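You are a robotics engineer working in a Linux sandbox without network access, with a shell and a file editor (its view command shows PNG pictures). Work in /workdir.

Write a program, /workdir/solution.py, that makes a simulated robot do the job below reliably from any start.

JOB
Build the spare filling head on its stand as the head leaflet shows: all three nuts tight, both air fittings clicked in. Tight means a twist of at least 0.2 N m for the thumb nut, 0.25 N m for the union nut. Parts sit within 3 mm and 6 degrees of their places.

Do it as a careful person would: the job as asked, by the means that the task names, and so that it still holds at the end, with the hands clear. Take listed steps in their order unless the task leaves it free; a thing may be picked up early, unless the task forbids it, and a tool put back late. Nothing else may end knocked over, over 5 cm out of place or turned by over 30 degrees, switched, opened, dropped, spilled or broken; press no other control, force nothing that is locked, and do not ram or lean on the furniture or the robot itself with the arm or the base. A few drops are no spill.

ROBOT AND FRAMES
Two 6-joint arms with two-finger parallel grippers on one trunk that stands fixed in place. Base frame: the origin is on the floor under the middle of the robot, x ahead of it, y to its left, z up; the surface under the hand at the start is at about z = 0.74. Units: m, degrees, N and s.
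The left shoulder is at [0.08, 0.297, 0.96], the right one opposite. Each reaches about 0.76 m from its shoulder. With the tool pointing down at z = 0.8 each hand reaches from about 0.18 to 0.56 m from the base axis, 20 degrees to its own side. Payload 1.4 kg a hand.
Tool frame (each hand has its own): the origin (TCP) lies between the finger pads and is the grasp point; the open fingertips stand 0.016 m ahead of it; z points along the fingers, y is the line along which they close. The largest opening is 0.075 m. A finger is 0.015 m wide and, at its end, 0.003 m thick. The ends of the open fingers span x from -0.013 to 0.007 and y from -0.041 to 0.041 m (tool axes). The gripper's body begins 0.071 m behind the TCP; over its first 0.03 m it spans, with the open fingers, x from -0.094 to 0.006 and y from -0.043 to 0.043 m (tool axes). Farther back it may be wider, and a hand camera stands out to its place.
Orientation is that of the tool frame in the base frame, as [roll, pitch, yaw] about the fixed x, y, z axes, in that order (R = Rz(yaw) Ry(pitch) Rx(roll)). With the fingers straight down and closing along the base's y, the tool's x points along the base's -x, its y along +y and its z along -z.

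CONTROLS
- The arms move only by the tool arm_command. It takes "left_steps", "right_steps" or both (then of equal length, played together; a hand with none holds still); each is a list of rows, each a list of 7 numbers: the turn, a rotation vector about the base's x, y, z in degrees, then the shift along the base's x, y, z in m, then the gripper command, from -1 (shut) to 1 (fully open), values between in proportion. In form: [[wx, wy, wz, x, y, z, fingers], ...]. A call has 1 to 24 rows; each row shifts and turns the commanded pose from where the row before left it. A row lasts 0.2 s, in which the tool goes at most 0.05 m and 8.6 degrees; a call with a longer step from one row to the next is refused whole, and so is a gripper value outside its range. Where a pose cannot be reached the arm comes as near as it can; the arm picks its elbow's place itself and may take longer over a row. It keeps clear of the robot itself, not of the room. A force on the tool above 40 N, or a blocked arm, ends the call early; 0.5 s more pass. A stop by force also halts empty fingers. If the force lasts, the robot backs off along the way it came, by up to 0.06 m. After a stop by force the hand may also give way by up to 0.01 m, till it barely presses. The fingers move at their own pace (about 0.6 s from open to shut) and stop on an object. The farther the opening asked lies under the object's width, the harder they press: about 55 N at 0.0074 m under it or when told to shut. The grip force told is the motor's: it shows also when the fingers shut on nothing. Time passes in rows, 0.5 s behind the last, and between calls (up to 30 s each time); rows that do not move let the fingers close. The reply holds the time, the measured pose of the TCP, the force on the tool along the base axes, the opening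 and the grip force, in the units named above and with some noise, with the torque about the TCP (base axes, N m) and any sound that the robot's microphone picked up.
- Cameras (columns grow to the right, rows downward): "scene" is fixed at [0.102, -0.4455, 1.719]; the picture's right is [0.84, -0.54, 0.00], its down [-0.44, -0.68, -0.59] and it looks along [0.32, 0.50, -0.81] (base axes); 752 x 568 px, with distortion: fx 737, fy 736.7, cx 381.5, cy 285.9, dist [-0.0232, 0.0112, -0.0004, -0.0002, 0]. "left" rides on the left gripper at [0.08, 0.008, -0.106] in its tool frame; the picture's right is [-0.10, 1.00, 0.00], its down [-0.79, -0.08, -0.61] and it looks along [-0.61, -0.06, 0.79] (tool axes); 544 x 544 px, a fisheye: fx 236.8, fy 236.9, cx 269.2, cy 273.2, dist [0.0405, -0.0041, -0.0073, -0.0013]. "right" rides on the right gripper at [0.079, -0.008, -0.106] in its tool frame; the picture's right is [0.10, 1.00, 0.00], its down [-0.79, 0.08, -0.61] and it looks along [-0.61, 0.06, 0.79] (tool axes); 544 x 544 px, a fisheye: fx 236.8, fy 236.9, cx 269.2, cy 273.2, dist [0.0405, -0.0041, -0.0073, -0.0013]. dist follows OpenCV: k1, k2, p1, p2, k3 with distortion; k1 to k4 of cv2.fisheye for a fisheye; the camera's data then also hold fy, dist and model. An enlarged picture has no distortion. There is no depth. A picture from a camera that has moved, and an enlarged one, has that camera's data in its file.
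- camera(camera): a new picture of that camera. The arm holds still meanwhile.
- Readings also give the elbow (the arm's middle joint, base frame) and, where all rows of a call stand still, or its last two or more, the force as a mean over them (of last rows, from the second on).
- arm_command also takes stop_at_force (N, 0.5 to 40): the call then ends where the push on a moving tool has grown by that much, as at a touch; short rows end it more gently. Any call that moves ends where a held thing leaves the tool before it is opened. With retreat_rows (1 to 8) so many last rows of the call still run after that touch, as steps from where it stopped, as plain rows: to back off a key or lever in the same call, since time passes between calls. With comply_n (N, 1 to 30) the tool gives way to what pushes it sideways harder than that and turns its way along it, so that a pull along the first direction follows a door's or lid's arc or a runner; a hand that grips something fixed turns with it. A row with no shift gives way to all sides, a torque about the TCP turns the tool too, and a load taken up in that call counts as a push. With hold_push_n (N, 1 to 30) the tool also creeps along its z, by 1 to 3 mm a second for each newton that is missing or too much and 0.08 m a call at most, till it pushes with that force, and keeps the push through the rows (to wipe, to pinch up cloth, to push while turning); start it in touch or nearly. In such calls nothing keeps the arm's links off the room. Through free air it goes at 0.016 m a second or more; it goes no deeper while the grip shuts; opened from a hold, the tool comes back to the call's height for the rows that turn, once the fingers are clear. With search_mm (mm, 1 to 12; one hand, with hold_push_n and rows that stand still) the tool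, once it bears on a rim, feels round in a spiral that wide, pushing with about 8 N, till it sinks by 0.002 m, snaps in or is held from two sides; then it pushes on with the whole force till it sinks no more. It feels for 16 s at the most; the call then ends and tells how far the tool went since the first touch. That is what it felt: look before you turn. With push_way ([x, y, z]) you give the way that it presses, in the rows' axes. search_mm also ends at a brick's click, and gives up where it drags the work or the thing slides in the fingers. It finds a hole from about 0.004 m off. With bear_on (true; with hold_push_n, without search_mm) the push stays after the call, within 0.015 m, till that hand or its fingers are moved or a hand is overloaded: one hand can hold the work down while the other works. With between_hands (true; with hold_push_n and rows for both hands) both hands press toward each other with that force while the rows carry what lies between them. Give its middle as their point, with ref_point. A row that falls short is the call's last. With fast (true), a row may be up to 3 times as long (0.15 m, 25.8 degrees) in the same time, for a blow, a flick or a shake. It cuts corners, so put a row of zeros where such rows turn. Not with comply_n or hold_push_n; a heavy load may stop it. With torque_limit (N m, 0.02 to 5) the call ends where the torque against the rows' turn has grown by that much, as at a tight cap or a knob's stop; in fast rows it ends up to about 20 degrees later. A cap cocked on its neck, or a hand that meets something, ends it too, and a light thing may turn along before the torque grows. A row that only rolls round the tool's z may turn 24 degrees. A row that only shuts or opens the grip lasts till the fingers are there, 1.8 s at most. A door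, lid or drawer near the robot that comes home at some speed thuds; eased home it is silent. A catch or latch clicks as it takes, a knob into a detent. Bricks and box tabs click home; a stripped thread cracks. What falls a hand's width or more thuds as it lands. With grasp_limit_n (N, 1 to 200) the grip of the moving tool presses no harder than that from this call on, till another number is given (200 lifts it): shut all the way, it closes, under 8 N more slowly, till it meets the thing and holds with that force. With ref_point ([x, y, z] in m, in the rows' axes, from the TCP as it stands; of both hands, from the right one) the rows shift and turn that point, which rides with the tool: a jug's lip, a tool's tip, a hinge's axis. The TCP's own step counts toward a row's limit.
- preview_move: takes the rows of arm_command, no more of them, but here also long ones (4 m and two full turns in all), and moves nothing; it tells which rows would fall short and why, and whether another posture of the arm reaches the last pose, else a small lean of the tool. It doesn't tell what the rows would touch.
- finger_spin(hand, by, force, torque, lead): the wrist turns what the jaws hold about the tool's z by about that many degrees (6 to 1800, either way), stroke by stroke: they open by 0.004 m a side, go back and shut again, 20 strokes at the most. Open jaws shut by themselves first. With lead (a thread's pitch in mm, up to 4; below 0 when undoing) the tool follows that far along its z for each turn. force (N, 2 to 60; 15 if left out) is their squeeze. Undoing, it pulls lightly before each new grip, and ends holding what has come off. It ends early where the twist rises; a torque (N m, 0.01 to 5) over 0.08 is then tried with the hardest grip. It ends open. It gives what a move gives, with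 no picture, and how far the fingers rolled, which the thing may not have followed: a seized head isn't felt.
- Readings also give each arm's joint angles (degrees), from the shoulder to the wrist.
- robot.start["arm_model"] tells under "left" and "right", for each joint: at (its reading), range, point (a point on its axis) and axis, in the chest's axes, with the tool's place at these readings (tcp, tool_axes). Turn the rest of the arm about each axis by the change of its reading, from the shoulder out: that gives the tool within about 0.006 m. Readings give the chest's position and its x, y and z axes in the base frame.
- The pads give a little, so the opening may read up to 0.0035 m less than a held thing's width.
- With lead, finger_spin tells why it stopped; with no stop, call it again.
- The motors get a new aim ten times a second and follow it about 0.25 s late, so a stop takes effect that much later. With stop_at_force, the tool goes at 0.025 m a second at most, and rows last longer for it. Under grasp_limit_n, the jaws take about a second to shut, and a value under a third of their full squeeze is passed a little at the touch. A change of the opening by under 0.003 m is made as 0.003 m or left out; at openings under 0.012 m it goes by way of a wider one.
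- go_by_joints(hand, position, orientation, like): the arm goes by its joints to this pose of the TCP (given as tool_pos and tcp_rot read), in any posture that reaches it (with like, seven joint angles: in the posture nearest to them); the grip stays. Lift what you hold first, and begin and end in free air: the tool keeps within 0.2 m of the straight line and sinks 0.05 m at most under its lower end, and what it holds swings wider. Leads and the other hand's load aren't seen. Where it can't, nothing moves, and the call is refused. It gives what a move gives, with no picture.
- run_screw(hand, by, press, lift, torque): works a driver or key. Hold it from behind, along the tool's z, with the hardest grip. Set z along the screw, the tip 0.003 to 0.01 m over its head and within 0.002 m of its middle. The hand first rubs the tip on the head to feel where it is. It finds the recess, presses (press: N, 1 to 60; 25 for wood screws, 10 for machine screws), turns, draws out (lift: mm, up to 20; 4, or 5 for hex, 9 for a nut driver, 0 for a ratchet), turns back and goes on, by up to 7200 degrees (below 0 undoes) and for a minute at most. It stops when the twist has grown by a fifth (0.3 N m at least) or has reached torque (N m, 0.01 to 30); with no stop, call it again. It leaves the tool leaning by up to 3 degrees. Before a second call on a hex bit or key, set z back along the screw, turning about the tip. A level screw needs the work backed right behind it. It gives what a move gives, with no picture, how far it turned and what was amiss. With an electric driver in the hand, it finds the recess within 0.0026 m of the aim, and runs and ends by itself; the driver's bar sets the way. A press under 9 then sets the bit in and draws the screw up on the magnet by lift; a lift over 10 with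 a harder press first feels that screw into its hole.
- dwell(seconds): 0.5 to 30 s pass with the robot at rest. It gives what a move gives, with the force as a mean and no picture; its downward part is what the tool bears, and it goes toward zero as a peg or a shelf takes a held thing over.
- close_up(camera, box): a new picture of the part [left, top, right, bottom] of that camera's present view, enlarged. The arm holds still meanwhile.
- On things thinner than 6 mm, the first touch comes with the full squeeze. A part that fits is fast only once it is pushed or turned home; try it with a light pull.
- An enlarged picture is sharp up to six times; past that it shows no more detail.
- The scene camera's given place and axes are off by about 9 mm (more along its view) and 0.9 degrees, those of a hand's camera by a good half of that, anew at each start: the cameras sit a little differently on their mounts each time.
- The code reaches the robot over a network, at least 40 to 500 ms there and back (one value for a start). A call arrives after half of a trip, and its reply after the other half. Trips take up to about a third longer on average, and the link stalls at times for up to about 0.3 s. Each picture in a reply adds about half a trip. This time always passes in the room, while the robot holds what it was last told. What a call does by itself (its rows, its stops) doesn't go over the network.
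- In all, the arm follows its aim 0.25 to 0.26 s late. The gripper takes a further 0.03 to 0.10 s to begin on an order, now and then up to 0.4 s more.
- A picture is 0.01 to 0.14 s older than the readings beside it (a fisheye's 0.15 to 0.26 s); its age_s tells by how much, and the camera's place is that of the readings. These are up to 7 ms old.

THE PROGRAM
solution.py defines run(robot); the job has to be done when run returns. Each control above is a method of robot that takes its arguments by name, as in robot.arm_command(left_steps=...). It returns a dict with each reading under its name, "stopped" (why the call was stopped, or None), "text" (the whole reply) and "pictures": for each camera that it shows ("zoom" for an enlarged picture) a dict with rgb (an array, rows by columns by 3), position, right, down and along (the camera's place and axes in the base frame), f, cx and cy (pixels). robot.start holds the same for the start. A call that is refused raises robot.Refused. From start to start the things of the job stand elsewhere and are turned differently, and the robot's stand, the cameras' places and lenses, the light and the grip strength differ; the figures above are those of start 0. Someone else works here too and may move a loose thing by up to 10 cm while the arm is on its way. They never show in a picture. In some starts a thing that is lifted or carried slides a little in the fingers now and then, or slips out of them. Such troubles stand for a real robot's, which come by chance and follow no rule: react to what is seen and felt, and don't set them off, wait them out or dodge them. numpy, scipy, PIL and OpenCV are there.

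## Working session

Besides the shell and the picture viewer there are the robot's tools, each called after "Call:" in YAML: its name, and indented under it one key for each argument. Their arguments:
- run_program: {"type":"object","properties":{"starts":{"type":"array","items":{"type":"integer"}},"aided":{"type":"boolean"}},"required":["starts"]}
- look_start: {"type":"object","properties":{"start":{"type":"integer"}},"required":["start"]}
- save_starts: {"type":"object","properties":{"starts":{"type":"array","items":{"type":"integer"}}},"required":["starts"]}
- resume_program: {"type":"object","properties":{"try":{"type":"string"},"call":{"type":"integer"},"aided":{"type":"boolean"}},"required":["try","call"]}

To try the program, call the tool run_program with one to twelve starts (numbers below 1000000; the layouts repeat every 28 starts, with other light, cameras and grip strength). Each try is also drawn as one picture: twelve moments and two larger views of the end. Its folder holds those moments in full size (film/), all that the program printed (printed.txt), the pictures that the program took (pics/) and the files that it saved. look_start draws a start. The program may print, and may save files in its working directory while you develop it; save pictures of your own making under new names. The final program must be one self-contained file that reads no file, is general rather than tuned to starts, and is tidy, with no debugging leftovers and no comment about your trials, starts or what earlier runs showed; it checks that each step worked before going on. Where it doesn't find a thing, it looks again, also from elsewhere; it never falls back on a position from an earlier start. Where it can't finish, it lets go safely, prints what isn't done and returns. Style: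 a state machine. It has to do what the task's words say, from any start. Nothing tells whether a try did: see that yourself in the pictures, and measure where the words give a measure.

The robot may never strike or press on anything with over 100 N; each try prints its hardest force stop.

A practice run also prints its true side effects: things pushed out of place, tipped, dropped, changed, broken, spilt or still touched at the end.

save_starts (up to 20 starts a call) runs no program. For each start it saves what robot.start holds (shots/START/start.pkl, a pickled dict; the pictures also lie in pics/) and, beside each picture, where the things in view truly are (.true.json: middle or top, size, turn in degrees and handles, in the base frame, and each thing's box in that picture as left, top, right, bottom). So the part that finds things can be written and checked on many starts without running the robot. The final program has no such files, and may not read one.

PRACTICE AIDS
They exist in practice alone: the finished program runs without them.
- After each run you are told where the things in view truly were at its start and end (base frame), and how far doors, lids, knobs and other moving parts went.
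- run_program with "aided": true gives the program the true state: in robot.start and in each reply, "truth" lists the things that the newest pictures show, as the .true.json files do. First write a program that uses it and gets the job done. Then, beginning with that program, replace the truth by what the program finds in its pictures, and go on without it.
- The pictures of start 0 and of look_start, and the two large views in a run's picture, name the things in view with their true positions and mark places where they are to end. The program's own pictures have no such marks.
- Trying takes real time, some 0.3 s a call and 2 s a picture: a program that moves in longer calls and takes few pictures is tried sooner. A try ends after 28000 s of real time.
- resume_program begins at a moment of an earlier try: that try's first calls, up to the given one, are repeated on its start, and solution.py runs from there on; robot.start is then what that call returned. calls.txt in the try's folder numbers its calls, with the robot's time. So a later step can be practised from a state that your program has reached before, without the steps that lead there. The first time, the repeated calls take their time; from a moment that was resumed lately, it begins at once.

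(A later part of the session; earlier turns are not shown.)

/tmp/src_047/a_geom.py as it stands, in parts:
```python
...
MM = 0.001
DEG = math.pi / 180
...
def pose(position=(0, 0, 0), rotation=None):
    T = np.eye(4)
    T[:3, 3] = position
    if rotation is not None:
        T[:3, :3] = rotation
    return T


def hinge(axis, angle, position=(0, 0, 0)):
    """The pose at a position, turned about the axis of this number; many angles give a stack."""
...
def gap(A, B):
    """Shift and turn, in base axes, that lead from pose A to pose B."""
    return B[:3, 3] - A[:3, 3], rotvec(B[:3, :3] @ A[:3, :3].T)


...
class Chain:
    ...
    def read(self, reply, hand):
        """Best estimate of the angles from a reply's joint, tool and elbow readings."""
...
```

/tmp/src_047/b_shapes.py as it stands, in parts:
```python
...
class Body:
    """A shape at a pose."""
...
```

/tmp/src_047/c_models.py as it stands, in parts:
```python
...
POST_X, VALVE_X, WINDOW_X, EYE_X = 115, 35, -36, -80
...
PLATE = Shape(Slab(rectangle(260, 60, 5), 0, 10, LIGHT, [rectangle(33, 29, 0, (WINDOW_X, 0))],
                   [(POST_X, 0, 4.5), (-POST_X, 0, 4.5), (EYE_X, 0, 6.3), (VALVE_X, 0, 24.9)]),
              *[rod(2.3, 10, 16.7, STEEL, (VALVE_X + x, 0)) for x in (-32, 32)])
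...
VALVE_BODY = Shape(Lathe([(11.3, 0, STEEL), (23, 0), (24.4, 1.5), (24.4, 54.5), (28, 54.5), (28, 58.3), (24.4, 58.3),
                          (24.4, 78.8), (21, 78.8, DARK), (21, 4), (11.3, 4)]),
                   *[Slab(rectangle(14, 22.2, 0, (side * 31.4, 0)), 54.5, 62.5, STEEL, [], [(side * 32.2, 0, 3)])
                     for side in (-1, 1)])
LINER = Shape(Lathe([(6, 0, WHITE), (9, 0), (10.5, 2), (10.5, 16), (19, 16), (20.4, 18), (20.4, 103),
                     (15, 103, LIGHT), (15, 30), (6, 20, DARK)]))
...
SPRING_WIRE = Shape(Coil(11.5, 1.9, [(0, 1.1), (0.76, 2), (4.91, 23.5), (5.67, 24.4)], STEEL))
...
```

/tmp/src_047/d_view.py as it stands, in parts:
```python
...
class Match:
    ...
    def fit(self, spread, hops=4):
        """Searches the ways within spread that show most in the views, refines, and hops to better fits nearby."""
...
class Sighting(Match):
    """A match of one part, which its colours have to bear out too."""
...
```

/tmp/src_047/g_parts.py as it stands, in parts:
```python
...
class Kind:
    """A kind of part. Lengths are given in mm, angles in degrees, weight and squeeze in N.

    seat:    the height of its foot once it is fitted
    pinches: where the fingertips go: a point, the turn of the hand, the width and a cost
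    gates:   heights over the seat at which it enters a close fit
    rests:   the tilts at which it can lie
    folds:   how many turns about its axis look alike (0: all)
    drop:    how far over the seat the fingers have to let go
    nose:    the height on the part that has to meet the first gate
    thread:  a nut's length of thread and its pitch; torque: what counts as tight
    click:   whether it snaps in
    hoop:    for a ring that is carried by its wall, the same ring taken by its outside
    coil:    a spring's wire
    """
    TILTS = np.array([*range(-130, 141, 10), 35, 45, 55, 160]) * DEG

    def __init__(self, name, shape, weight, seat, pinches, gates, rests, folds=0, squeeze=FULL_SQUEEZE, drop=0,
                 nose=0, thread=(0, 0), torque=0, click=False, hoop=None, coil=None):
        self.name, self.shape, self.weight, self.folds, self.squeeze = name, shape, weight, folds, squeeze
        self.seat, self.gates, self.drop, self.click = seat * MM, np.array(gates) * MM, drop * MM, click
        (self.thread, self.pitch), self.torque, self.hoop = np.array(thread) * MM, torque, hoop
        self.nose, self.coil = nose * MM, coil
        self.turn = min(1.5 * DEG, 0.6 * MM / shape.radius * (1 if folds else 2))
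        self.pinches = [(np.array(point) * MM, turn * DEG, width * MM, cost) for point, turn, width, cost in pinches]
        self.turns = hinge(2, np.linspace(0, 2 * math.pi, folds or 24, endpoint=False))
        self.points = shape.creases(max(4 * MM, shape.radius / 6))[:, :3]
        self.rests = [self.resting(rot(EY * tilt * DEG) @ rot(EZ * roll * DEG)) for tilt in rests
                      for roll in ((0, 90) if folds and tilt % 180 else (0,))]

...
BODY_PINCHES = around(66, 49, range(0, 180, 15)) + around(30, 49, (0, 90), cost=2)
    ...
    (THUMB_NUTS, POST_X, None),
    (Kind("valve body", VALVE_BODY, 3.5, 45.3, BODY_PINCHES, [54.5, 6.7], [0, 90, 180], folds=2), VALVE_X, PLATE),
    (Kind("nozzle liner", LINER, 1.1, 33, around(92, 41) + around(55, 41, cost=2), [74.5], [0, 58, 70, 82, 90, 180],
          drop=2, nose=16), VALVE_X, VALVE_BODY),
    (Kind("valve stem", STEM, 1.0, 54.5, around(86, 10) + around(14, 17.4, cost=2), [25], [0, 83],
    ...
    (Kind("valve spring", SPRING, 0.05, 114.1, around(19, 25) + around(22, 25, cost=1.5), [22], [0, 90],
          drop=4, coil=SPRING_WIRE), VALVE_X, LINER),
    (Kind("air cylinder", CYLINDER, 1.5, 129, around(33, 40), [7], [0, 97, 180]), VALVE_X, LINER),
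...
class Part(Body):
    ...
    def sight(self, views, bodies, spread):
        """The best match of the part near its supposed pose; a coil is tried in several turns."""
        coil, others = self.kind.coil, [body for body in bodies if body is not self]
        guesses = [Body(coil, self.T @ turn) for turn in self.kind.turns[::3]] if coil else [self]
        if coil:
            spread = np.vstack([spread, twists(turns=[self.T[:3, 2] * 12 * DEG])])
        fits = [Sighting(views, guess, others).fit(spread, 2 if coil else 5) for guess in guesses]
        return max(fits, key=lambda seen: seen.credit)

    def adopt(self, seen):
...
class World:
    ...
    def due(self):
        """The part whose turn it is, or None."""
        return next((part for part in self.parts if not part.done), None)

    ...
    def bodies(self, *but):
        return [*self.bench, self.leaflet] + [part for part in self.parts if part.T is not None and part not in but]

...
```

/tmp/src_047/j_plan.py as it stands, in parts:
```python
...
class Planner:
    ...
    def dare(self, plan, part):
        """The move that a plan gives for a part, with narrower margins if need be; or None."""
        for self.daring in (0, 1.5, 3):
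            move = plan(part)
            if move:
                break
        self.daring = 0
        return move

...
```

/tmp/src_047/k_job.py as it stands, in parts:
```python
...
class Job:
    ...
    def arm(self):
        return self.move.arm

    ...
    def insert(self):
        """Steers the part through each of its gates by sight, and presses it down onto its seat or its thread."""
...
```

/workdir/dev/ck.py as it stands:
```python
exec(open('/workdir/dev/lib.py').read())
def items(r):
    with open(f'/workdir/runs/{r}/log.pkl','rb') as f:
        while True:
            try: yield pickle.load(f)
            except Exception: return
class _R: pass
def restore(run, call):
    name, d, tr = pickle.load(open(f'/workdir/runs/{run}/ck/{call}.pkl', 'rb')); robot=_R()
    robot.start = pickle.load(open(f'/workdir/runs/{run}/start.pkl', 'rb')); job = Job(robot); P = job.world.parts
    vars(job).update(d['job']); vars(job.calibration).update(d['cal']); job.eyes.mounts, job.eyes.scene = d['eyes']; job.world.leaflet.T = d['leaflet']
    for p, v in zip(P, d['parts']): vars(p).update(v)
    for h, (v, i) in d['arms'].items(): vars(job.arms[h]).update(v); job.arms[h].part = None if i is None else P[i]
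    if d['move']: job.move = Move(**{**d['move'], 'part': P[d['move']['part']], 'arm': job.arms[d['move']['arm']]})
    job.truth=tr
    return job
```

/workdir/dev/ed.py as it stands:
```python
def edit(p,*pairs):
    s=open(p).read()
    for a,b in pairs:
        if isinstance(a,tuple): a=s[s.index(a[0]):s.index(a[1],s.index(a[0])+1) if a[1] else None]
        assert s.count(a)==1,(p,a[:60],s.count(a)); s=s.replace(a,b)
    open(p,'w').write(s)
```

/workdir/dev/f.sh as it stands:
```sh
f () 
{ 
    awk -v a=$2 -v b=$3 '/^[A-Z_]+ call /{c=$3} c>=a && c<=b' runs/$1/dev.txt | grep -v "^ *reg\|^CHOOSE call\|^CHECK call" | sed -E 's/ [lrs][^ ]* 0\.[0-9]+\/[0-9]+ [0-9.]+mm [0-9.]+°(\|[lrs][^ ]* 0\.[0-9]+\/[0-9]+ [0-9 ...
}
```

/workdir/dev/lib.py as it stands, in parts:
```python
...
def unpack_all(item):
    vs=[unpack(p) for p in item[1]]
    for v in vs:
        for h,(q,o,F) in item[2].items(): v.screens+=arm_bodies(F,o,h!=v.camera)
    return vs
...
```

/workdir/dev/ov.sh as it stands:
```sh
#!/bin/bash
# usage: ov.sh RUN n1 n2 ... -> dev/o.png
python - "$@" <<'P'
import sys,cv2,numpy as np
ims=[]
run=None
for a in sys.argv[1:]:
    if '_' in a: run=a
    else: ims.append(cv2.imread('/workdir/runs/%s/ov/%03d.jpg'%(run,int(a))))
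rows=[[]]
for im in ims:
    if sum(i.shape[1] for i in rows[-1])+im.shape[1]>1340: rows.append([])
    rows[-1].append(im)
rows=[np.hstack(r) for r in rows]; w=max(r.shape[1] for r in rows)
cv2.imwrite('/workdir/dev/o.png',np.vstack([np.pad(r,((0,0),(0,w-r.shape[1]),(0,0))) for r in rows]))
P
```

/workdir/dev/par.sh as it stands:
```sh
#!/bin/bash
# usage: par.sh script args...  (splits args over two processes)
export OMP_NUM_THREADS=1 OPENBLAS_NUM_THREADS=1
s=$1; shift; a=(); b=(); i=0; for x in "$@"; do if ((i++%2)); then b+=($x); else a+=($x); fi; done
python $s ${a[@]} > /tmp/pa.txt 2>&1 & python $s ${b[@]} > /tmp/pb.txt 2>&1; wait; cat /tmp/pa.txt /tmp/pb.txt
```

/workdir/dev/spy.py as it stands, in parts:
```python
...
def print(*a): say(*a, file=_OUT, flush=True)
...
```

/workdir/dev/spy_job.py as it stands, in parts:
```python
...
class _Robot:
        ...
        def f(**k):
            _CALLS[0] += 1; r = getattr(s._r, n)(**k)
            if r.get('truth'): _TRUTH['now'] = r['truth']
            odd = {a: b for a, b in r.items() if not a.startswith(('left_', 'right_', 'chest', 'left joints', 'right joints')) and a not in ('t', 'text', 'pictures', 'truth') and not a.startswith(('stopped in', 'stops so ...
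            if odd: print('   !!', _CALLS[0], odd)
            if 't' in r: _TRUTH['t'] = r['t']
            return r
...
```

```bash
cd /workdir; . dev/f.sh; f 047_start68 1131 1250 200 | grep -v "settle" | head -80; dev/ov.sh 047_start68 53 56 64
```

```text
INSERT call 1131 t 1829.7 cpu 357
  measure #49 sup 0.46 0.62/712 moved [-0.44 -3.09 -0.45] [ 1.46 -0.34 -3.39] off [-0.82 -4.72 68.54] [ 1.18 -0.38 -2.84] 
  measure #50 sup 0.51 0.67/722 moved [0.83 0.93 0.22] [-0.1   0.02 -0.17] off [-0.01  1.75 59.3 ] [ 0.12  0.04 -0.26] 
  measure #51 sup 0.51 0.68/721 moved [ 0.39  0.6  -0.13] [ 0.15 -0.06 -2.17] off [-0.42  1.01 58.92] [ 0.05 -0.06 -2.04] 
   press [1] [0.] F [-2.2, -3.9, -1.5] off [ 1.18  0.42 51.84] [-0.38 -0.76 -2.03] 
   press [3] [0.6] F [0.7, 0.5, -1.8] off [ 1.34 -2.83 34.51] [-1.41 -1.33 -2.14] 
  measure #52 sup 0.47 0.60/652 moved [-0.05 -0.25  0.08] [0.79 0.21 0.22] off [-0.33  0.17  9.9 ] [ 0.53 -0.06  0.21] 
   press [1] [0.] F [-2.5, -2.8, 1.2] off [ 1.19 -0.43  6.11] [ 0.3  -0.52  0.21] 
   press [3] [0.6] F [-2.7, -1.5, 3.3] off [ 1.24 -0.03  5.61] [ 0.41 -0.6   0.22] 
   press [5] [1.6] F [-5.3, -4.3, 3.8] off [2.08 0.52 5.28] [ 0.48 -0.73 -0.09] 
  measure #53 sup 0.47 0.58/656 moved [0.27 0.13 0.17] [ 0.1   0.04 -0.44] off [-0.3  -0.32 10.72] [-0.24 -0.04 -0.27] 
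   press [1] [0.] F [-2.5, -3.1, 0.8] off [ 1.48 -0.85  6.35] [-0.5  -0.57 -0.29] 
   press [3] [0.6] F [-2.4, -1.7, 3.9] off [ 0.41 -1.42  5.55] [-0.39 -0.57 -0.17] 
   press [5] [1.6] F [-5.1, -4.3, 3.4] off [2.07 0.34 5.61] [-0.58 -0.59 -0.58] 
  measure #54 sup 0.48 0.58/657 moved [-0.53 -0.64 -0.  ] [-0.1   0.01  0.13] off [-0.2  -0.39  8.88] [-0.43 -0.29  0.05] 
   press [1] [0.] F [-3.0, -2.6, 0.4] off [ 0.78 -1.24  6.21] [-0.54 -0.68  0.05] 
   press [3] [0.6] F [-5.8, -6.7, 2.5] off [ 1.31 -0.38  5.73] [-0.6 -0.6 -0.2] 
   press [5] [1.6] F [-0.2, 0.1, 6.9] off [ 1.09 -1.84  5.23] [-0.42 -0.84 -0.23] 
  measure #55 sup 0.48 0.59/658 moved [ 0.09  0.31 -0.27] [0.02 0.11 0.1 ] off [-0.2  -0.12 10.85] [-0.02  0.01  0.1 ] 
   press [1] [0.] F [-1.8, -2.5, 0.9] off [ 1.26 -0.72  5.99] [-0.3  -0.5   0.11] 
   press [3] [0.6] F [-0.4, -1.0, 5.0] off [ 1.38 -1.11  5.57] [-0.23 -0.59  0.06] 
   press [5] [1.6] F [-4.0, -2.5, 3.1] off [2.44 0.29 5.24] [-0.28 -0.64 -0.19] 
  measure #56 sup 0.47 0.60/655 moved [-0.14  0.01 -0.08] [-0.12 -0.02  0.92] off [-0.13 -0.34 11.14] [-0.38 -0.35  1.  ] 
   press [1] [0.] F [-1.9, -2.2, 0.5] off [ 1.3  -1.01  6.1 ] [-0.65 -0.89  1.02] 
   press [3] [0.6] F [-4.2, -3.3, 3.8] off [ 1.6  -0.04  5.17] [-0.64 -0.67  0.54] 
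   press [5] [1.6] F [-2.1, -4.0, 5.1] off [ 0.11 -2.45  4.81] [-0.34 -0.85  0.37] 
INSERT: the valve body does not go in
RECOVER call 1206 t 1953.6 cpu 365
CARRY call 1206 t 1953.6 cpu 365
INSERT call 1208 t 1958.8 cpu 365
  measure #57 sup 0.48 0.63/708 moved [-0.46 -0.04 -0.01] [ 0.17 -0.01 -3.13] off [-0.31 -0.57 62.98] [-0.42 -0.6  -3.1 ] 
  measure #58 sup 0.46 0.61/609 moved [ 0.18 -0.12  0.11] [ 0.14  0.1  -4.41] off [-0.03 -0.99 51.63] [-0.23 -0.31 -4.51] 
  measure #59 sup 0.49 0.64/709 moved [ 0.26  0.57 -0.12] [-0.2   0.09 -2.33] off [-0.32 -0.42 54.58] [-0.61 -0.24 -2.44] 
  measure #60 sup 0.51 0.68/691 moved [-0.37 -0.3   0.07] [ 0.11 -0.05 -0.44] off [ 0.24 -0.72 53.58] [-0.49 -0.33 -0.66] 
  measure #61 sup 0.52 0.70/703 moved [-0.12 -0.06  0.15] [ 0.01 -0.01 -0.67] off [ 0.35 -0.97 54.11] [-0.54 -0.52 -0.84] 
  measure #62 sup 0.52 0.69/679 moved [ 0.63  0.26 -0.16] [ 0.   -0.05 -0.15] off [-0.1  -1.25 53.83] [-0.62 -0.39 -0.2 ] 
  measure #63 sup 0.53 0.69/698 moved [0.49 0.97 0.24] [-0.07 -0.1  -1.44] off [-0.35  1.21 58.  ] [-0.25 -0.43 -1.68] 
   press [1] [0.] F [-1.8, -1.5, 0.4] off [ 0.85  0.36 52.15] [-0.59 -1.04 -1.64] 
   press [3] [0.6] F [-0.3, -1.1, -2.0] off [ 2.62 -0.9  36.44] [-1.73 -1.63 -2.04] 
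  measure #64 sup 0.53 0.67/646 moved [ 0.18 -0.15 -0.06] [0.47 0.4  1.23] off [-0.3  -0.07  9.68] [0.23 0.26 1.24] 
   press [1] [0.] F [-1.2, -2.2, -0.4] off [ 0.75 -1.11  4.68] [-0.04 -0.26  1.34] 
   press [3] [0.6] F [-0.9, -0.4, 2.2] off [ 2.48  0.18 -1.51] [-0.41 -0.24  0.75] 
RELEASE call 1248 t 2004.8 cpu 371
   fingers [0.06] 60.5 0.1
```

View /workdir/dev/o.png

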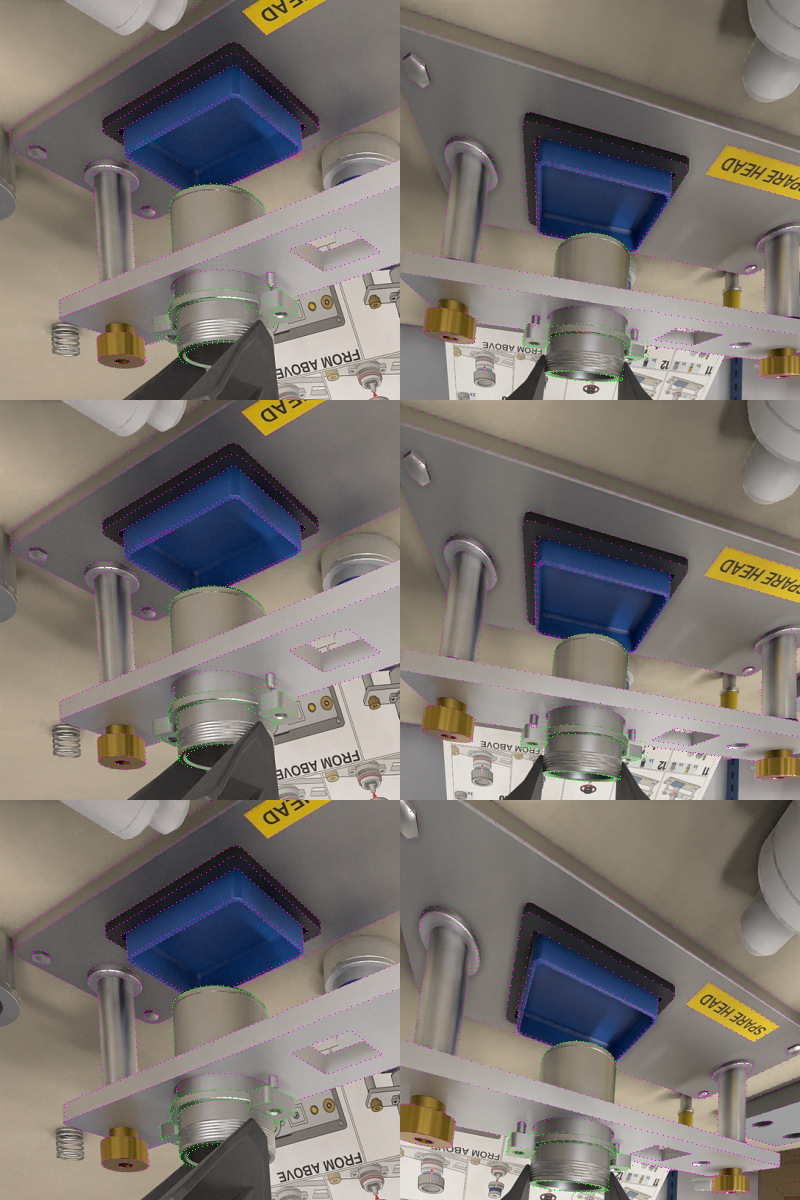

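```bash
cd /workdir; cat dev/lib.py; cat dev/spy.py; sed -n '/^class Sighting/,$p' src/d_view.py; ls dev
```

```text
import sys,pickle,glob,json,time,os
sys.path[:0]=['/workdir/dev']
for _f in sorted(glob.glob('/workdir/src/*.py')): exec(compile(open(_f).read(),_f,'exec'))
from plot import panel,grid
np.set_printoptions(precision=2,suppress=True,linewidth=220)
def start(s): return pickle.load(open(f'/workdir/shots/{s}/start.pkl','rb'))
def truth(s):
    seen={}
    for c in ('scene','left','right'):
        for t in json.load(open(f'/workdir/shots/{s%28}/pics/000_{c}.true.json'))['things']: seen[(t['name'],tuple(t['centre']))]=t
    return list(seen.values())
def overlay(view,bodies,scale=1,crop=None,others=None,spacing=4,size=None):
    im=view.rgb; o=np.zeros(2)
    if crop is not None:
        px=view.pixels(apply(crop.T,crop.shape.corners)); c=(px.min(0)+px.max(0))/2; r=int((px.max(0)-px.min(0)).max()/2*1.05+4)
        o=np.rint(c-r); im=cv2.warpAffine(im,np.float32([[1,0,-o[0]],[0,1,-o[1]]]),(2*r,2*r))
    if size: scale=size/im.shape[1]
    im=cv2.resize(im,None,fx=scale,fy=scale,interpolation=cv2.INTER_CUBIC)
    for k,b in enumerate(bodies):
        s=view.edges(b,bodies if others is None else others,spacing)
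        if not len(s): continue
        for p in (view.draw(b.T,s)[1]-o+0.5)*scale-0.5:
            x,y=np.rint(p).astype(int)
            if 0<=x<im.shape[1] and 0<=y<im.shape[0]: im[y,x]=[(0,255,0),(255,0,255),(0,255,255),(255,60,0)][k%4]
    return im
__import__('pathlib').Path('/workdir/dev/p.png').unlink(missing_ok=True)
def silhouette(view,bodies,im=None,step=2):
    im=(255*(view.rgb/255)**0.7).astype(np.uint8) if im is None else im
    h,w=view.rgb.shape[:2]; px=np.stack(np.meshgrid(np.arange(0,w,step),np.arange(0,h,step)),-1)
    which=cast(bodies,view.eye,view.rays(px.reshape(-1,2)))[2].reshape(px.shape[:2])
    e=(which!=np.roll(which,1,0))|(which!=np.roll(which,1,1))
    im[px[e][:,1],px[e][:,0]]=(0,255,0); return im
def stand_of(s):
    g=[t for t in truth(s) if 'gasket' in t['name']][0]['centre']; o=np.round((np.array(g[:2])+[.16,.29]-[.015,.02])/.05)*.05+[.015,.02]
    return pose([*o,.74],rot(-EZ*90*DEG))
def load(d):
    out=[]
    with open(f'/workdir/{d}/log.pkl' if not d.startswith('/') else d+'/log.pkl','rb') as f:
        while True:
            try: out.append(pickle.load(f))
            except Exception: return out
def unpack(p):
    v=View.__new__(View); v.rgb=cv2.imdecode(p['png'],1); v.lens=Lens.__new__(Lens); vars(v.lens).update(p['lens']); v.told,v.T,v.camera,v.screens=p['told'],p['T'],p['camera'],[]
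    return v
def unpack_all(item):
    vs=[unpack(p) for p in item[1]]
    for v in vs:
        for h,(q,o,F) in item[2].items(): v.screens+=arm_bodies(F,o,h!=v.camera)
    return vs
cv2.setNumThreads(1)


# ---- dev instrumentation ----
import pickle, time, os, traceback
np.set_printoptions(precision=2, suppress=True, linewidth=220)
cv2.setNumThreads(1)
LOG = open('log.pkl', 'wb')
def dump(*item):
    pickle.dump(item, LOG); LOG.flush()
_OUT = open('dev.txt', 'w'); say = print
def print(*a): say(*a, file=_OUT, flush=True)
def slim(reply): return {k: v for k, v in reply.items() if k not in ('truth', 'pictures')}
def spy(cls, name):
    def deco(f):
        orig = getattr(cls, name)
        setattr(cls, name, lambda self, *a, **k: f(orig, self, *a, **k))
    return deco
@spy(Arm, 'send')
def _(orig, self, aims, **k):
    import sys
    q0, aim0 = self.q, self.aim
    try: return orig(self, aims, **k)
    finally: dump('send', sys._getframe(2).f_code.co_name, self.hand, q0, aim0, np.array(aims), self.q, slim(self.reply), self.part and self.part.kind.name, k)
@spy(Arm, 'glide')
def _(orig, self, postures, *a, **k):
    q0 = self.q; d = self.drag.copy()
    orig(self, postures, *a, **k); dump('glide', self.hand, q0, np.array(postures), self.q, d, a, k, self.part and self.part.kind.name)
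@spy(Arm, 'nudge')
def _(orig, self, step):
    q0 = self.q; d = self.kick.copy()
    orig(self, step); dump('nudge', self.hand, q0, step, self.q, d, self.part and self.part.kind.name)
@spy(Arm, 'settle')
def _(orig, self, goal, point, *a, **k):
    t0 = self.reply['t']; e0 = apply(goal, point) - apply(self.T, point)
    ok = orig(self, goal, point, *a, **k)
    print('   settle', self.hand, ok, e0 / MM, '->', (apply(goal, point) - apply(self.T, point)) / MM, gap(self.T, goal)[1] / DEG, '%.1fs' % (self.reply['t'] - t0)); return ok
def pack(v): return dict(png=cv2.imencode('.png', v.rgb)[1], lens=vars(v.lens), told=v.told, T=v.T, camera=v.camera)
class Sighting(Match):
    """A match of one part, which its colours have to bear out too."""

    def __init__(self, views, part, others):
        super().__init__(views, [part], others)
        self.first, self.judges = part.T, [PALETTE.judge(view, part, others) for view, _ in self.samples]

    @property
    def T(self):
        return self.M @ self.first

    def refine(self, spread, reaches):
        super().refine(spread, reaches)
        self.credit += 0.4 * np.mean([judge(self.T) for judge in self.judges])
        return self
all.pkl
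an_arm.py
ba.py
bias.py
cal.pkl
cases.py
ck.py
det0.py
drift.py
ed.py
exp1.py
exp2.py
exp3.py
exp4.py
exp5.py
exp7.py
exp8.py
exp_head.py
exp_survey.py
f.sh
fake.py
final.py
fit_all.py
fit_board.py
fit_fing.py
fit_parts.py
fit_parts0.py
fit_stand.py
fit_stand2.py
found
fric.pkl
gask.py
kin0.py
lay.py
layouts.txt
leaf.png
leaf.py
lib.py
lint.py
m.png
m0.png
m1.png
mem.sh
mk.sh
o.png
ov.sh
over.sh
paints.pkl
paints.py
par.sh
plot.py
resurvey.py
s.sh
scene.pkl
show.sh
show_found.py
sim_plan.py
spy.py
spy_job.py
stop11.py
stress.py
strokes.pkl
sv.py
t.py
t2.py
times.py
true.py
```

```bash
cd /workdir; cat > dev/yaw.py <<'E'
import sys; sys.path.insert(0,'/workdir/dev')
exec(open('/workdir/dev/ck.py').read())
for run in sys.argv[1:]:
    ck=sorted(int(f[:-4]) for f in os.listdir(f'/workdir/runs/{run}/ck'))
    job=restore(run,ck[-1]); W=job.world
    for it in items(run):
        if it[0]!='views' or it[5]!=6 or not it[1]: continue
        for p,(T,s) in zip(W.parts,it[6]): p.T,p.seated=T,s
        p=W.parts[6]
        if p.T is None: continue
        vs=unpack_all(it); others=W.bodies(p); t0=time.time()
        fits=[Sighting(vs,Body(p.shape,p.T@hinge(2,a*DEG)),others).fit(np.diag([1.5*MM]*3+[1.5*DEG]*3),5) for a in (0,-8,8,-16,16)]
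        print(run,it[3],'#%d'%it[4],len(vs),'up %.1f'%p.T[2,2],' '.join('%.2f(%+.0f)'%(f.credit,gap(p.T,f.T)[1]@p.T[:3,2]/DEG) for f in fits),'BEST' if max(f.credit for f in fits)>fits[0].credit+0.02 else '','%.1fs'%(time.time()-t0),flush=True)
E
dev/par.sh dev/yaw.py 047_start68 047_start69 047_start70 047_start71
```

```text
047_start68 eye #41 1 up 1.0 0.74(-0) 0.69(-9) 0.72(+0) 0.68(-17) 0.73(+15)  1.1s
047_start68 eye #42 1 up 1.0 0.81(+1) 0.84(+0) 0.80(+3) 0.79(-14) 0.81(+19) BEST 2.0s
047_start68 eye #44 1 up 0.1 0.54(+1) 0.55(-7) 0.57(+7) 0.59(-16) 0.55(+15) BEST 1.4s
047_start68 eye #45 1 up 0.1 0.58(+1) 0.57(-6) 0.59(+9) 0.63(-16) 0.58(+16) BEST 1.6s
047_start68 eye #46 1 up 0.0 0.66(-1) 0.66(-8) 0.64(+7) 0.67(-17) 0.65(+15)  1.4s
047_start68 eye #47 1 up 0.0 0.79(-8) 0.81(-13) 0.77(+9) 0.76(-18) 0.73(+14) BEST 1.2s
047_start68 eye #48 1 up 0.0 0.74(-2) 0.79(-14) 0.74(+8) 0.78(-17) 0.73(+12) BEST 0.8s
047_start68 measure #49 2 up 1.0 0.62(-2) 0.69(-13) 0.61(+6) 0.72(-13) 0.61(+14) BEST 2.5s
047_start68 measure #50 2 up 1.0 0.65(-4) 0.70(-12) 0.66(+6) 0.71(-14) 0.66(+18) BEST 1.3s
047_start68 measure #51 2 up 1.0 0.68(-2) 0.71(-10) 0.68(+8) 0.70(-12) 0.67(+16) BEST 3.3s
047_start68 measure #52 2 up 1.0 0.60(-0) 0.66(-10) 0.57(+5) 0.66(-11) 0.59(+19) BEST 3.3s
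047_start68 measure #53 2 up 1.0 0.60(+0) 0.66(-11) 0.57(+7) 0.64(-11) 0.58(+20) BEST 2.2s
047_start68 measure #54 2 up 1.0 0.58(-0) 0.68(-10) 0.58(+7) 0.65(-11) 0.58(+17) BEST 3.9s
047_start68 measure #55 2 up 1.0 0.61(-0) 0.67(-10) 0.62(+1) 0.66(-11) 0.58(+15) BEST 2.3s
047_start68 measure #56 2 up 1.0 0.62(+0) 0.66(-11) 0.60(+2) 0.68(-12) 0.57(+19) BEST 2.3s
047_start68 measure #57 2 up 1.0 0.66(-5) 0.68(-9) 0.65(+5) 0.69(-10) 0.62(+15) BEST 3.6s
047_start68 measure #58 2 up 1.0 0.70(-4) 0.72(-5) 0.63(+7) 0.63(-17) 0.61(+16)  3.7s
047_start68 measure #59 2 up 1.0 0.67(-1) 0.64(-4) 0.59(+8) 0.59(-13) 0.63(+13)  5.7s
047_start68 measure #60 2 up 1.0 0.66(-0) 0.67(-4) 0.65(+2) 0.64(-16) 0.63(+14)  3.4s
047_start68 measure #61 2 up 1.0 0.69(+1) 0.67(-3) 0.64(+3) 0.62(-16) 0.65(+15)  3.6s
047_start68 measure #62 2 up 1.0 0.68(-0) 0.64(-3) 0.63(+6) 0.63(-16) 0.64(+14)  3.9s
047_start68 measure #63 2 up 1.0 0.68(+1) 0.66(-2) 0.66(+2) 0.64(-13) 0.67(+14)  1.4s
047_start68 measure #64 2 up 1.0 0.64(+0) 0.66(-1) 0.61(+4) 0.60(-15) 0.59(+12)  1.8s
047_start68 check #65 3 up 1.0 0.60(+0) 0.60(-1) 0.57(+2) 0.51(-12) 0.55(+17)  4.3s
047_start70 eye #48 1 up 1.0 0.66(+0) 0.60(-0) 0.61(+1) 0.56(-18) 0.59(+17)  1.1s
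047_start70 eye #49 1 up 1.0 0.64(+0) 0.60(-1) 0.57(+9) 0.54(-15) 0.53(+19)  1.4s
047_start70 measure #50 3 up 1.0 0.64(-0) 0.60(-3) 0.62(+0) 0.57(-15) 0.56(+18)  4.9s
047_start70 measure #51 3 up 1.0 0.63(+0) 0.59(-3) 0.60(+2) 0.58(-15) 0.57(+18)  4.3s
047_start70 measure #52 3 up 1.0 0.63(-0) 0.62(-2) 0.60(+8) 0.58(-15) 0.59(+16)  4.6s
047_start70 measure #53 3 up 1.0 0.66(+0) 0.64(-0) 0.64(+0) 0.58(-16) 0.59(+13)  4.4s
047_start70 measure #54 3 up 1.0 0.63(-0) 0.62(-0) 0.60(+0) 0.57(-19) 0.60(+12)  4.9s
047_start70 check #55 3 up 1.0 0.65(-0) 0.62(-0) 0.63(+0) 0.58(-16) 0.59(+13)  4.5s
047_start69 eye #43 1 up 1.0 0.78(+0) 0.77(-3) 0.73(+1) 0.68(-15) 0.72(+17)  1.4s
047_start69 eye #44 1 up 1.0 0.78(+0) 0.78(-2) 0.78(-1) 0.77(-3) 0.73(+14)  0.7s
047_start69 measure #45 3 up 1.0 0.62(-0) 0.62(-0) 0.58(+1) 0.53(-14) 0.56(+14)  7.6s
047_start69 measure #46 3 up 1.0 0.66(-0) 0.61(-0) 0.63(+1) 0.57(-17) 0.58(+16)  7.4s
047_start69 measure #47 3 up 1.0 0.57(+1) 0.58(-0) 0.59(+0) 0.48(-19) 0.50(+19) BEST 5.5s
047_start69 check #48 3 up 1.0 0.66(+0) 0.64(-0) 0.63(+0) 0.55(-14) 0.52(+16)  3.7s
047_start71 eye #48 1 up 1.0 0.61(+0) 0.52(-5) 0.55(+2) 0.53(-12) 0.56(+15)  3.7s
047_start71 eye #49 1 up 1.0 0.62(-0) 0.53(-6) 0.55(+8) 0.52(-18) 0.56(+15)  1.2s
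047_start71 measure #50 2 up 1.0 0.66(+0) 0.66(-4) 0.65(+8) 0.64(-18) 0.60(+15)  2.4s
047_start71 measure #51 2 up 1.0 0.63(+0) 0.61(-5) 0.59(+7) 0.60(-18) 0.58(+21)  6.0s
047_start71 measure #52 2 up 1.0 0.64(+0) 0.61(-2) 0.58(+10) 0.61(-16) 0.58(+21)  5.5s
047_start71 measure #53 2 up 1.0 0.62(-0) 0.56(-2) 0.60(+0) 0.51(-17) 0.57(+20)  4.8s
047_start71 measure #54 2 up 1.0 0.59(-0) 0.57(-0) 0.60(+0) 0.52(-15) 0.52(+11)  4.8s
047_start71 measure #55 2 up 1.0 0.62(-0) 0.62(-0) 0.62(+0) 0.52(-16) 0.51(+14)  2.8s
047_start71 check #56 2 up 1.0 0.61(+0) 0.59(-0) 0.59(+0) 0.53(-14) 0.50(+16)  2.8s
```

```bash
cd /workdir; python - <<'E'
exec(open('/workdir/dev/ed.py').read())
edit('/workdir/src/g_parts.py',
('''    rests:   the tilts at which it can lie
''','''    rests:   the tilts at which it can lie; rolls: its turns about its axis then, if they look different
'''),
('''    coil:    a spring's wire
''','''    coil:    a spring's wire
    trials:  turns about its axis that a match has to try, since it would not find them by itself
'''),
('''click=False, hoop=None, coil=None):''','''click=False, hoop=None, coil=None, rolls=(0, 90), trials=(0,)):'''),
('''        self.nose, self.coil = nose * MM, coil
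''','''        self.nose, self.coil, self.trials = nose * MM, coil, hinge(2, np.array(trials) * DEG)
'''),
('''for roll in ((0, 90) if folds and tilt % 180 else (0,))]''','''for roll in (rolls if folds and tilt % 180 else (0,))]'''),
('''    (Kind("valve body", VALVE_BODY, 3.5, 45.3, BODY_PINCHES, [54.5, 6.7], [0, 90, 180], folds=2), VALVE_X, PLATE),
''','''    (Kind("valve body", VALVE_BODY, 3.5, 45.3, BODY_PINCHES, [54.5, 6.7], [0, 90, 180],
          folds=2, rolls=(60, 90, 120), trials=(0, -9, 9)), VALVE_X, PLATE),
'''),
('''drop=4, coil=SPRING_WIRE), VALVE_X, LINER),''','''drop=4, coil=SPRING_WIRE, trials=range(0, 360, 45)), VALVE_X, LINER),'''),
('''        """The best match of the part near its supposed pose; a coil is tried in several turns."""
        coil, others = self.kind.coil, [body for body in bodies if body is not self]
        guesses = [Body(coil, self.T @ turn) for turn in self.kind.turns[::3]] if coil else [self]
''','''        """The best match of the part near its supposed pose."""
        coil, others = self.kind.coil, [body for body in bodies if body is not self]
        guesses = [Body(coil or self.shape, T) for T in self.T @ self.kind.trials]
'''),
('''        return max(fits, key=lambda seen: seen.credit)
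''','''        return max(fits, key=lambda seen: seen.credit + 0.02 * (seen is fits[0]))
'''))
edit('/workdir/src/j_plan.py',
('for self.daring in (0, 1.5, 3):','for self.daring in (0, 1.5, 3, 6, 9):'))
E
cat src/i_find.py; grep -n "def hinge" -A12 src/a_geom.py
```

```text
# --------------------------------------------------------------------------
# Finding the loose parts, however they lie
# --------------------------------------------------------------------------

class Chart:
    """The views from one place, projected from there onto the table's plane."""
    STEP, CORNER, SIZE = 1.25 * MM, (-560 * MM, -320 * MM), (976, 592)

    def __init__(self, views, bodies):
        self.eye = views[0].eye.astype(np.float32)
        points = self.points()
        self.cover, self.paint = np.zeros(points.shape[:2], np.float32), np.zeros(points.shape[:2], np.uint8)
        self.add([*bodies, *views[0].screens])
        tone, detail = None, np.zeros(points.shape[:2], np.float32)
        for view in views:
            pixels = view.pixels(points).astype(np.float32)
            down, right = np.gradient(pixels, axis=(0, 1))
            fine = np.sqrt(abs(right[..., 0] * down[..., 1] - right[..., 1] * down[..., 0]))
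            fine *= view.lens.covers(pixels, 4)
            layer = sample(view.tone, cv2.resize(pixels, self.SIZE))
            tone, better = layer if tone is None else tone, fine > detail
            if better.any():
                layer += np.median((tone[::2, ::2] - layer[::2, ::2])[better][::7], 0)
                cv2.copyTo(layer, cv2.resize(better.astype(np.uint8), self.SIZE), tone)
            detail = np.maximum(detail, fine)
        self.weight = np.clip(cv2.erode(detail, np.ones((3, 3))) - 0.7, 0, 1)
        bare = (self.paint == BEIGE) & (self.weight > 0)
        self.codes = PALETTE.codes(tone - np.median(tone[::2, ::2][bare | ~bare.any()], 0))
        self.edges = [cv2.GaussianBlur(edge_field(tone, shrink), (0, 0), 0.6) for shrink in (1, 2)]

    def points(self):
        """The table's points under every second pixel."""
        xs, ys = (low + (np.arange(0, size, 2) + 0.5) * self.STEP for low, size in zip(self.CORNER, self.SIZE))
        return np.stack([*np.meshgrid(xs, ys), np.zeros((len(ys), len(xs)))], -1)

    def add(self, bodies):
        """Notes what these bodies hide, and the paint that they show."""
        rays = unit(self.points() - self.eye)
        depth, paint, _ = (found.reshape(self.cover.shape) for found in cast(bodies, self.eye, rays.reshape(-1, 3)))
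        height = self.eye[2] + depth * rays[..., 2]
        first = height > self.cover - 0.1 * MM
        self.cover[first], self.paint[first] = height[first], paint[first]

    def locate(self, x, y, z):
        """For some points: their pixels, their indices in the whole and the halved chart, and how well they show."""
        stretch = self.eye[2] / np.maximum(self.eye[2] - z, 0.02)
        pixels = [np.clip((eye - low + (along - eye) * stretch) / self.STEP, 0, size - 1)
                  for along, eye, low, size in zip((x, y), self.eye, self.CORNER, self.SIZE)]
        columns, rows = ((along + 0.5).astype(np.int32) for along in pixels)
        cells = (rows >> 1) * self.cover.shape[1] + (columns >> 1)
        uncovered = self.cover.take(cells) < z + 3 * MM
        return pixels, rows * self.SIZE[0] + columns, cells, self.weight.take(cells) * uncovered

    def paints_agree(self, points, paints):
        _, spots, cells, weight = self.locate(*points)
        return PALETTE.evidence(self.codes.take(spots), paints, self.paint.take(cells)), weight

    def edges_agree(self, points, along, rough):
        pixels, _, _, weight = self.locate(*points)
        x, y = (along[k] * (points[2] - self.eye[2]) - (points[k] - self.eye[k]) * along[2] for k in (0, 1))
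        field = cv2.remap(self.edges[rough], *[(p + 0.5) / (1 + rough) - 0.5 for p in pixels], cv2.INTER_LINEAR)
        return (field[..., 0] * (y * y - x * x) - field[..., 1] * 2 * x * y) / (x * x + y * y + 1e-12), weight


class Template:
    """Edge and paint samples of a kind of part, as seen from all round."""
    COUNT = 64

    def __init__(self, kind):
        self.kind, shape = kind, kind.shape
        share = (np.arange(120 if kind.folds else 18) + 0.5) / (120 if kind.folds else 18)
        polar, turn = (np.arccos(1 - 2 * share), np.arange(120) * 2.39996) if kind.folds else (share * math.pi, 0)
        self.looks = np.stack([np.sin(polar) * np.cos(turn), np.sin(polar) * np.sin(turn), np.cos(polar)], 1)
        edges, spots, paints = [], [], []
        for look in self.looks:
            eye = shape.middle + 0.45 * look
            rows = shape.edges(eye, shape.radius / 12)
            rows = rows[in_sight(rows[:, :3], eye, [Body(shape, pose())])]
            length = np.linalg.norm(np.cross(rows[:, 3:], look), axis=1).cumsum()
            edges.append(rows[np.searchsorted(length, np.linspace(0, length[-1], self.COUNT, endpoint=False))].T)
            rays = unit(RANDOM.uniform(shape.low, shape.high, (12 * self.COUNT, 3)) - eye)
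            depth, paint = shape.cast(eye, rays)
            met = np.resize(np.flatnonzero(np.isfinite(depth)), self.COUNT)
            spots.append((eye + rays[met] * depth[met, None]).T)
            paints.append(paint[met])
        self.edges, self.spots, self.paints = np.float32(edges), np.float32(spots), np.array(paints)
        telling = np.where(np.isin(self.paints, (STEEL, DARK)), 1, 3)
        self.paint = np.bincount(self.paints.ravel(), telling.ravel()).argmax()

    def agreement(self, chart, poses, rough):
        """For each pose, the sums of how well edges and paints agree with a chart, and of their weights."""
        some = slice(None, None, 3 if rough else 1)
        look = np.einsum("pij,pi->pj", poses[:, :3, :3], chart.eye - poses[:, :3, 3]) - self.kind.shape.middle
        if not self.kind.folds:
            poses = poses @ hinge(2, np.arctan2(look[:, 1], look[:, 0]))
            look[:, 0] = np.hypot(look[:, 0], look[:, 1])
        nearest = (look @ self.looks.T).argmax(1)
        R, shift, rows = np.float32(poses[:, :3, :3]), np.float32(poses[:, :3, 3:]), self.edges[nearest, :, some]
        points, along, spots = (np.ascontiguousarray(array.swapaxes(0, 1)) for array in (
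            R @ rows[:, :3] + shift, R @ rows[:, 3:], R @ self.spots[nearest, :, some] + shift))
        edge, edge_weight = chart.edges_agree(points, along, rough)
        paint, paint_weight = chart.paints_agree(spots, self.paints[nearest, some])
        return np.stack([edge * edge_weight, paint * paint_weight, edge_weight, paint_weight]).mean(2)

    def marks(self, charts, poses, rough=False):
        """For each pose: how well edges agree, how well paints agree, and in how many charts' worth it shows."""
        sums, middles = np.zeros((4, len(poses))), apply_each(poses, self.kind.shape.middle[None])[:, 0]
        weights = np.array([chart.weight.take(chart.locate(*middles.T)[2]) for chart in charts])
        for chart, weight in zip(charts, weights):
            near = np.flatnonzero(weight > 0.2)
            for batch in np.array_split(near, 1 + len(near) // 1000) if len(near) else ():
                sums[:, batch] += self.agreement(chart, poses[batch], rough)
        return np.vstack([sums[:2] / (0.8 * sums[2:] + 0.17 * weights.sum(0) + 0.25), sums[2]])

    def scores(self, charts, poses, rough=False):
        return np.array([1, 0.4, 0]) @ self.marks(charts, poses, rough)


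class Finder:
    """Searches charts for the parts whose places are unknown."""
    SURE, LIKELY, LEAST = 0.62, 0.5, 0.38

    def __init__(self, world):
        self.world, self.template = world, functools.cache(Template)
        self.charts, self.refuted, self.former = [], [], []

    def chart(self, views):
        self.charts.append(Chart(views, [self.world.surroundings, self.world.leaflet, *self.world.fixed()]))

    def levels(self, cells):
        """Heights of the known surfaces over some cells: under the carrier plate's level, and on it."""
        eye = EZ * 100
        rays = unit(cells - eye)
        for floor, roof in ((-MM, 0.05), (0.095, 0.105)):
            bodies = [body for body in self.world.bodies() if body.shape in SHELVES and body.middle[2] < roof]
            height = eye[2] + cast(bodies, eye, rays.reshape(-1, 3))[0].reshape(rays.shape[:-1]) * rays[..., 2]
            yield np.where((floor < height) & (height < roof), height, -1)

    def places(self, step, paint, height, around):
        """Points on the known surfaces near which the charts show this paint at this height."""
        cells, places = self.world.grid(step), []
        for level in self.levels(cells):
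            points, shown, seen = cells + EZ * level[..., None], 0, 0
            for chart in self.charts:
                evidence, weight = chart.paints_agree(np.moveaxis(points + EZ * height, -1, 0), paint)
                shown, seen = shown + weight * (evidence > 0.15), seen + weight
            near = ndimage.maximum_filter(shown > 0.45 * seen + 0.1, 1 + 2 * int(around / step))
            places.append(points[near & (level > -1)])
        return np.vstack(places)

    def seeds(self, kind, rest):
        """The most promising poses of a kind of part that rests in this way, from a coarse grid."""
        step, upright, template = max(3 * MM, kind.shape.radius / 14), abs(rest[2, 2]) > 0.99, self.template(kind)
        size, poses, scores = np.ptp(apply(rest, kind.points), axis=0), [], []
        places = self.places(step, template.paint, 0.8 * size[2], size[:2].min() / (2 if upright else 4))
        period = 360 / (kind.folds or 360) if upright else 360
        for turn in np.arange(0, period, 15 if kind.shape.radius < 0.1 else 10):
            tried = np.tile(hinge(2, turn * DEG) @ rest, (len(places), 1, 1))
            tried[:, :3, 3] += places
            score = template.scores(self.charts, tried, True)
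            best = np.argsort(-score)[:60]
            poses, scores = poses + list(tried[best]), scores + list(score[best])
        poses, scores, chosen = np.reshape(poses, (-1, 4, 4)), np.array(scores), []
        while len(chosen) < 16 and np.isfinite(scores).any():
            chosen.append(scores.argmax())
            scores[kind.apart(poses, poses[chosen[-1]]) < 2.5 * step] = -np.inf
        return poses[chosen]

    def climb(self, kind, poses, size, free):
        """Improves poses by random steps of about this size: along the table, or in all ways if free."""
        template, count = self.template(kind), 16
        scale = np.array([1, 1, 0.6 * free, *np.array([free, free, 1]) * 1.3 / kind.shape.radius])
        for share in np.geomspace(size, 0.4 * MM, 14 if free else 9):
            steps = RANDOM.normal(size=(len(poses) * count, 6)) * scale * share
            steps[::count] = 0
            tried = np.repeat(poses, count, 0)
            middles = apply_each(tried, kind.shape.middle[None])[:, 0] + steps[:, :3]
            tried[:, :3, :3] = Rotation.from_rotvec(steps[:, 3:]).as_matrix() @ tried[:, :3, :3]
            tried[:, :3, 3] = middles - tried[:, :3, :3] @ kind.shape.middle
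            if free:
                tried[:, 2, 3] = np.maximum(tried[:, 2, 3], -(tried[:, 2, :3] @ kind.points.T).min(1))
            scores = template.scores(self.charts, tried).reshape(-1, count)
            poses = tried[np.arange(len(poses)) * count + scores.argmax(1)]
        order = np.argsort(-scores.max(1))
        return poses[order], scores.max(1)[order]

    def best(self, kind, seeds):
        """The pose near these seeds that agrees best with the charts and is not within anything, and its score."""
        if not len(seeds):
            return None, 0
        poses, scores = self.climb(kind, seeds, max(2.5 * MM, kind.shape.radius / 14), False)
        leaning, gains = self.climb(kind, poses[:8], 2.5 * MM, True)
        poses, scores = np.concatenate([poses, leaning]), np.concatenate([scores, gains - 0.06])

        def near(hints):
            return sum(kind.apart(poses, T) < 8 * MM for hinted, T in hints if hinted is kind)

        scores[poses[:, 2, 2] < -0.9] *= 0.9
        scores += np.clip(0.45 - scores, 0, 0.2) * near(self.former) - 0.08 * near(self.refuted)
        scores -= near([(twin.kind, twin.T) for twin in self.world.parts if twin.T is not None])
        for index in np.argsort(-scores):
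            points = apply(poses[index], kind.points)
            if clearance(points[None], np.zeros(len(points)), self.world.bodies(), MM)[0] > -3 * MM:
                return poses[index], scores[index]
        return None, 0

    def accept(self, part, T):
        part.T = T
        for chart in self.charts:
            chart.add([part])

    def search(self):
        """Places the missing parts, the plain cases and the large parts first."""
        parts = sorted(self.world.parts, key=lambda part: -part.shape.radius)
        for thorough, part in itertools.product((False, True), parts):
            kind, upset = part.kind, any(twin.handled for twin in parts if twin.kind is part.kind)
            if part.T is None and (thorough or not (upset or kind.click or self.template(kind).paint == STEEL)):
                seeds = [*self.seeds(kind, kind.rests[0]), *[T for hinted, T in self.former if hinted is kind]]
                T, score = self.best(kind, np.array(seeds))
                if thorough and (upset or score < self.LIKELY):
                    seeds += [T for rest in kind.rests[1:] for T in self.seeds(kind, rest)]
                    T, score = self.best(kind, np.array(seeds))
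                if score > (self.LEAST - 0.06 * min(part.missed, 2) if thorough else self.SURE):
                    self.accept(part, T)

    def gone(self, views):
        """The loose parts whose places these views show well, and empty."""
        self.charts, gone = [], []
        for view in views:
            self.chart([view])
        charts = self.charts
        for part in self.world.loose():
            points, others = apply(part.T, part.kind.points), [p for p in self.world.loose() if p is not part]
            self.charts = [chart for chart in charts if chart.locate(*points.T)[3].mean() > 0.45
                           and in_sight(points, chart.eye, others).mean() > 0.8]
            if self.charts and self.climb(part.kind, part.T[None], 2 * MM, False)[1][0] < 0.1:
                gone.append(part)
        self.charts = []
        return gone
60:def hinge(axis, angle, position=(0, 0, 0)):
61-    """The pose at a position, turned about the axis of this number; many angles give a stack."""
62-    T = np.tile(pose(position), (*np.shape(angle), 1, 1))
63-    i, j = (axis + 1) % 3, (axis + 2) % 3
64-    T[..., i, i] = T[..., j, j] = np.cos(angle)
65-    T[..., j, i], T[..., i, j] = np.sin(angle), -np.sin(angle)
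66-    return T
67-
68-
69-def inv(T):
70-    return pose(-T[:3, :3].T @ T[:3, 3], T[:3, :3].T)
71-
72-
```

```bash
cd /workdir; cat dev/resurvey.py; cat > /tmp/t1.py <<'E'
import sys; sys.path.insert(0,'/workdir/dev')
exec(open('/workdir/dev/ck.py').read())
for c in (686,854):
    job=restore('047_start68',c); P=job.planner; p=job.world.due(); t0=time.time()
    m=P.dare(P.advance,p); print(c,m and (m.arm.hand,m.cost,m.final,m.tight,m.opening,(m.goal[:3,3]/MM).round(),m.goal[:3,:3].round(2).tolist()),time.time()-t0)
E
python /tmp/t1.py; timeout 500 python dev/resurvey.py 047_start68 2>&1 | cut -c1-420
```

```text
exec(open('/workdir/dev/ck.py').read())
def surveys(run):
    calls=sorted(int(f[:-4]) for f in os.listdir(f'/workdir/runs/{run}/ck'))
    names={c:pickle.load(open(f'/workdir/runs/{run}/ck/{c}.pkl','rb'))[0] for c in calls}
    return [(c,calls[i+1]) for i,c in enumerate(calls[:-1]) if names[c]=='survey']
def redo(run,a,b,quiet=False):
    job=restore(run,a); F=job.finder
    F.former=[(p.kind,p.T) for p in job.world.loose()]; old=[p.T for p in job.world.parts]
    for it in items(run):
        if it[0]=='chart' and a<it[3]<=b: F.chart(unpack_all(it))
        if it[0]=='chart' and it[3]>b: break
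    for p in job.world.loose(): p.T=None
    out=[]; acc=Finder.accept
    def accept(self,part,T):
        m=self.template(part.kind).marks(self.charts,T[None])[:,0]; acc(self,part,T)
        was=min([part.kind.apart(T[None],U)[0] for k,U in F.former if k is part.kind],default=9)
        out.append('%s %d(%.1f) %s%s'%(part.kind.name.split()[-1],100*(m[0]+.4*m[1]),m[2],(part.middle/MM).round().astype(int).tolist(),' MOVED %.0f'%(was/MM) if was>8*MM else ''))
    Finder.accept=accept
    try: F.search()
    finally: Finder.accept=acc
    if not quiet: print(run,a,len(F.charts),' | '.join(out),'MISSING',[p.kind.name for p in job.world.parts if p.T is None],flush=True)
    return job
if __name__=='__main__':
    for run in sys.argv[1:]:
        for a,b in surveys(run)[1:4]: redo(run,a,b)
686 ('right', np.float64(0.1766864132745081), False, np.False_, np.float64(0.075), array([  90., -142.,    0.]), [[1.0, 0.0, 0.0], [0.0, 1.0, 0.0], [0.0, 0.0, 1.0]]) 27.780181407928467
854 None 21.08004140853882
047_start68 632 9 liner 88(7.3) [-8, -124, 21] MOVED 24 | gripper 68(3.4) [-327, 186, 40] | gasket 96(6.6) [290, -162, 10] | eye 63(3.0) [-126, 58, 23] | body 59(4.4) [209, 89, 28] MOVED 9000 | stem 54(5.4) [-135, -72, 49] | nut 60(7.1) [162, -65, 17] | cylinder 45(1.8) [-5, 88, 24] | spring 56(6.3) [360, 140, 13] | fitting 60(7.0) [192, -157, 8] | fitting 50(6.8) [-172, -142, 7] MISSING []
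047_start68 686 9 liner 88(7.2) [-7, -123, 21] | gripper 66(3.6) [-327, 186, 40] | gasket 97(6.6) [290, -162, 10] | body 54(4.3) [209, 88, 28] MOVED 25 | stem 53(5.4) [-135, -73, 49] | nut 59(7.1) [162, -65, 17] | cylinder 46(1.7) [-5, 87, 24] | eye 59(3.0) [-126, 59, 23] | spring 57(6.2) [360, 140, 13] | fitting 60(7.0) [191, -157, 8] | fitting 53(6.8) [-172, -142, 7] MISSING []
047_start68 743 18 liner 89(11.1) [-7, -123, 21] | gripper 62(7.7) [-326, 186, 40] | cylinder 63(5.8) [-5, 87, 24] | gasket 95(10.2) [290, -162, 10] | eye 64(6.7) [-126, 59, 23] | body 64(8.7) [209, 89, 27] MOVED 24 | stem 54(8.4) [-135, -73, 49] | nut 56(12.7) [162, -65, 17] | spring 58(11.0) [360, 140, 13] | fitting 58(11.0) [191, -157, 8] | fitting 53(10.3) [-172, -142, 7] MISSING []
```

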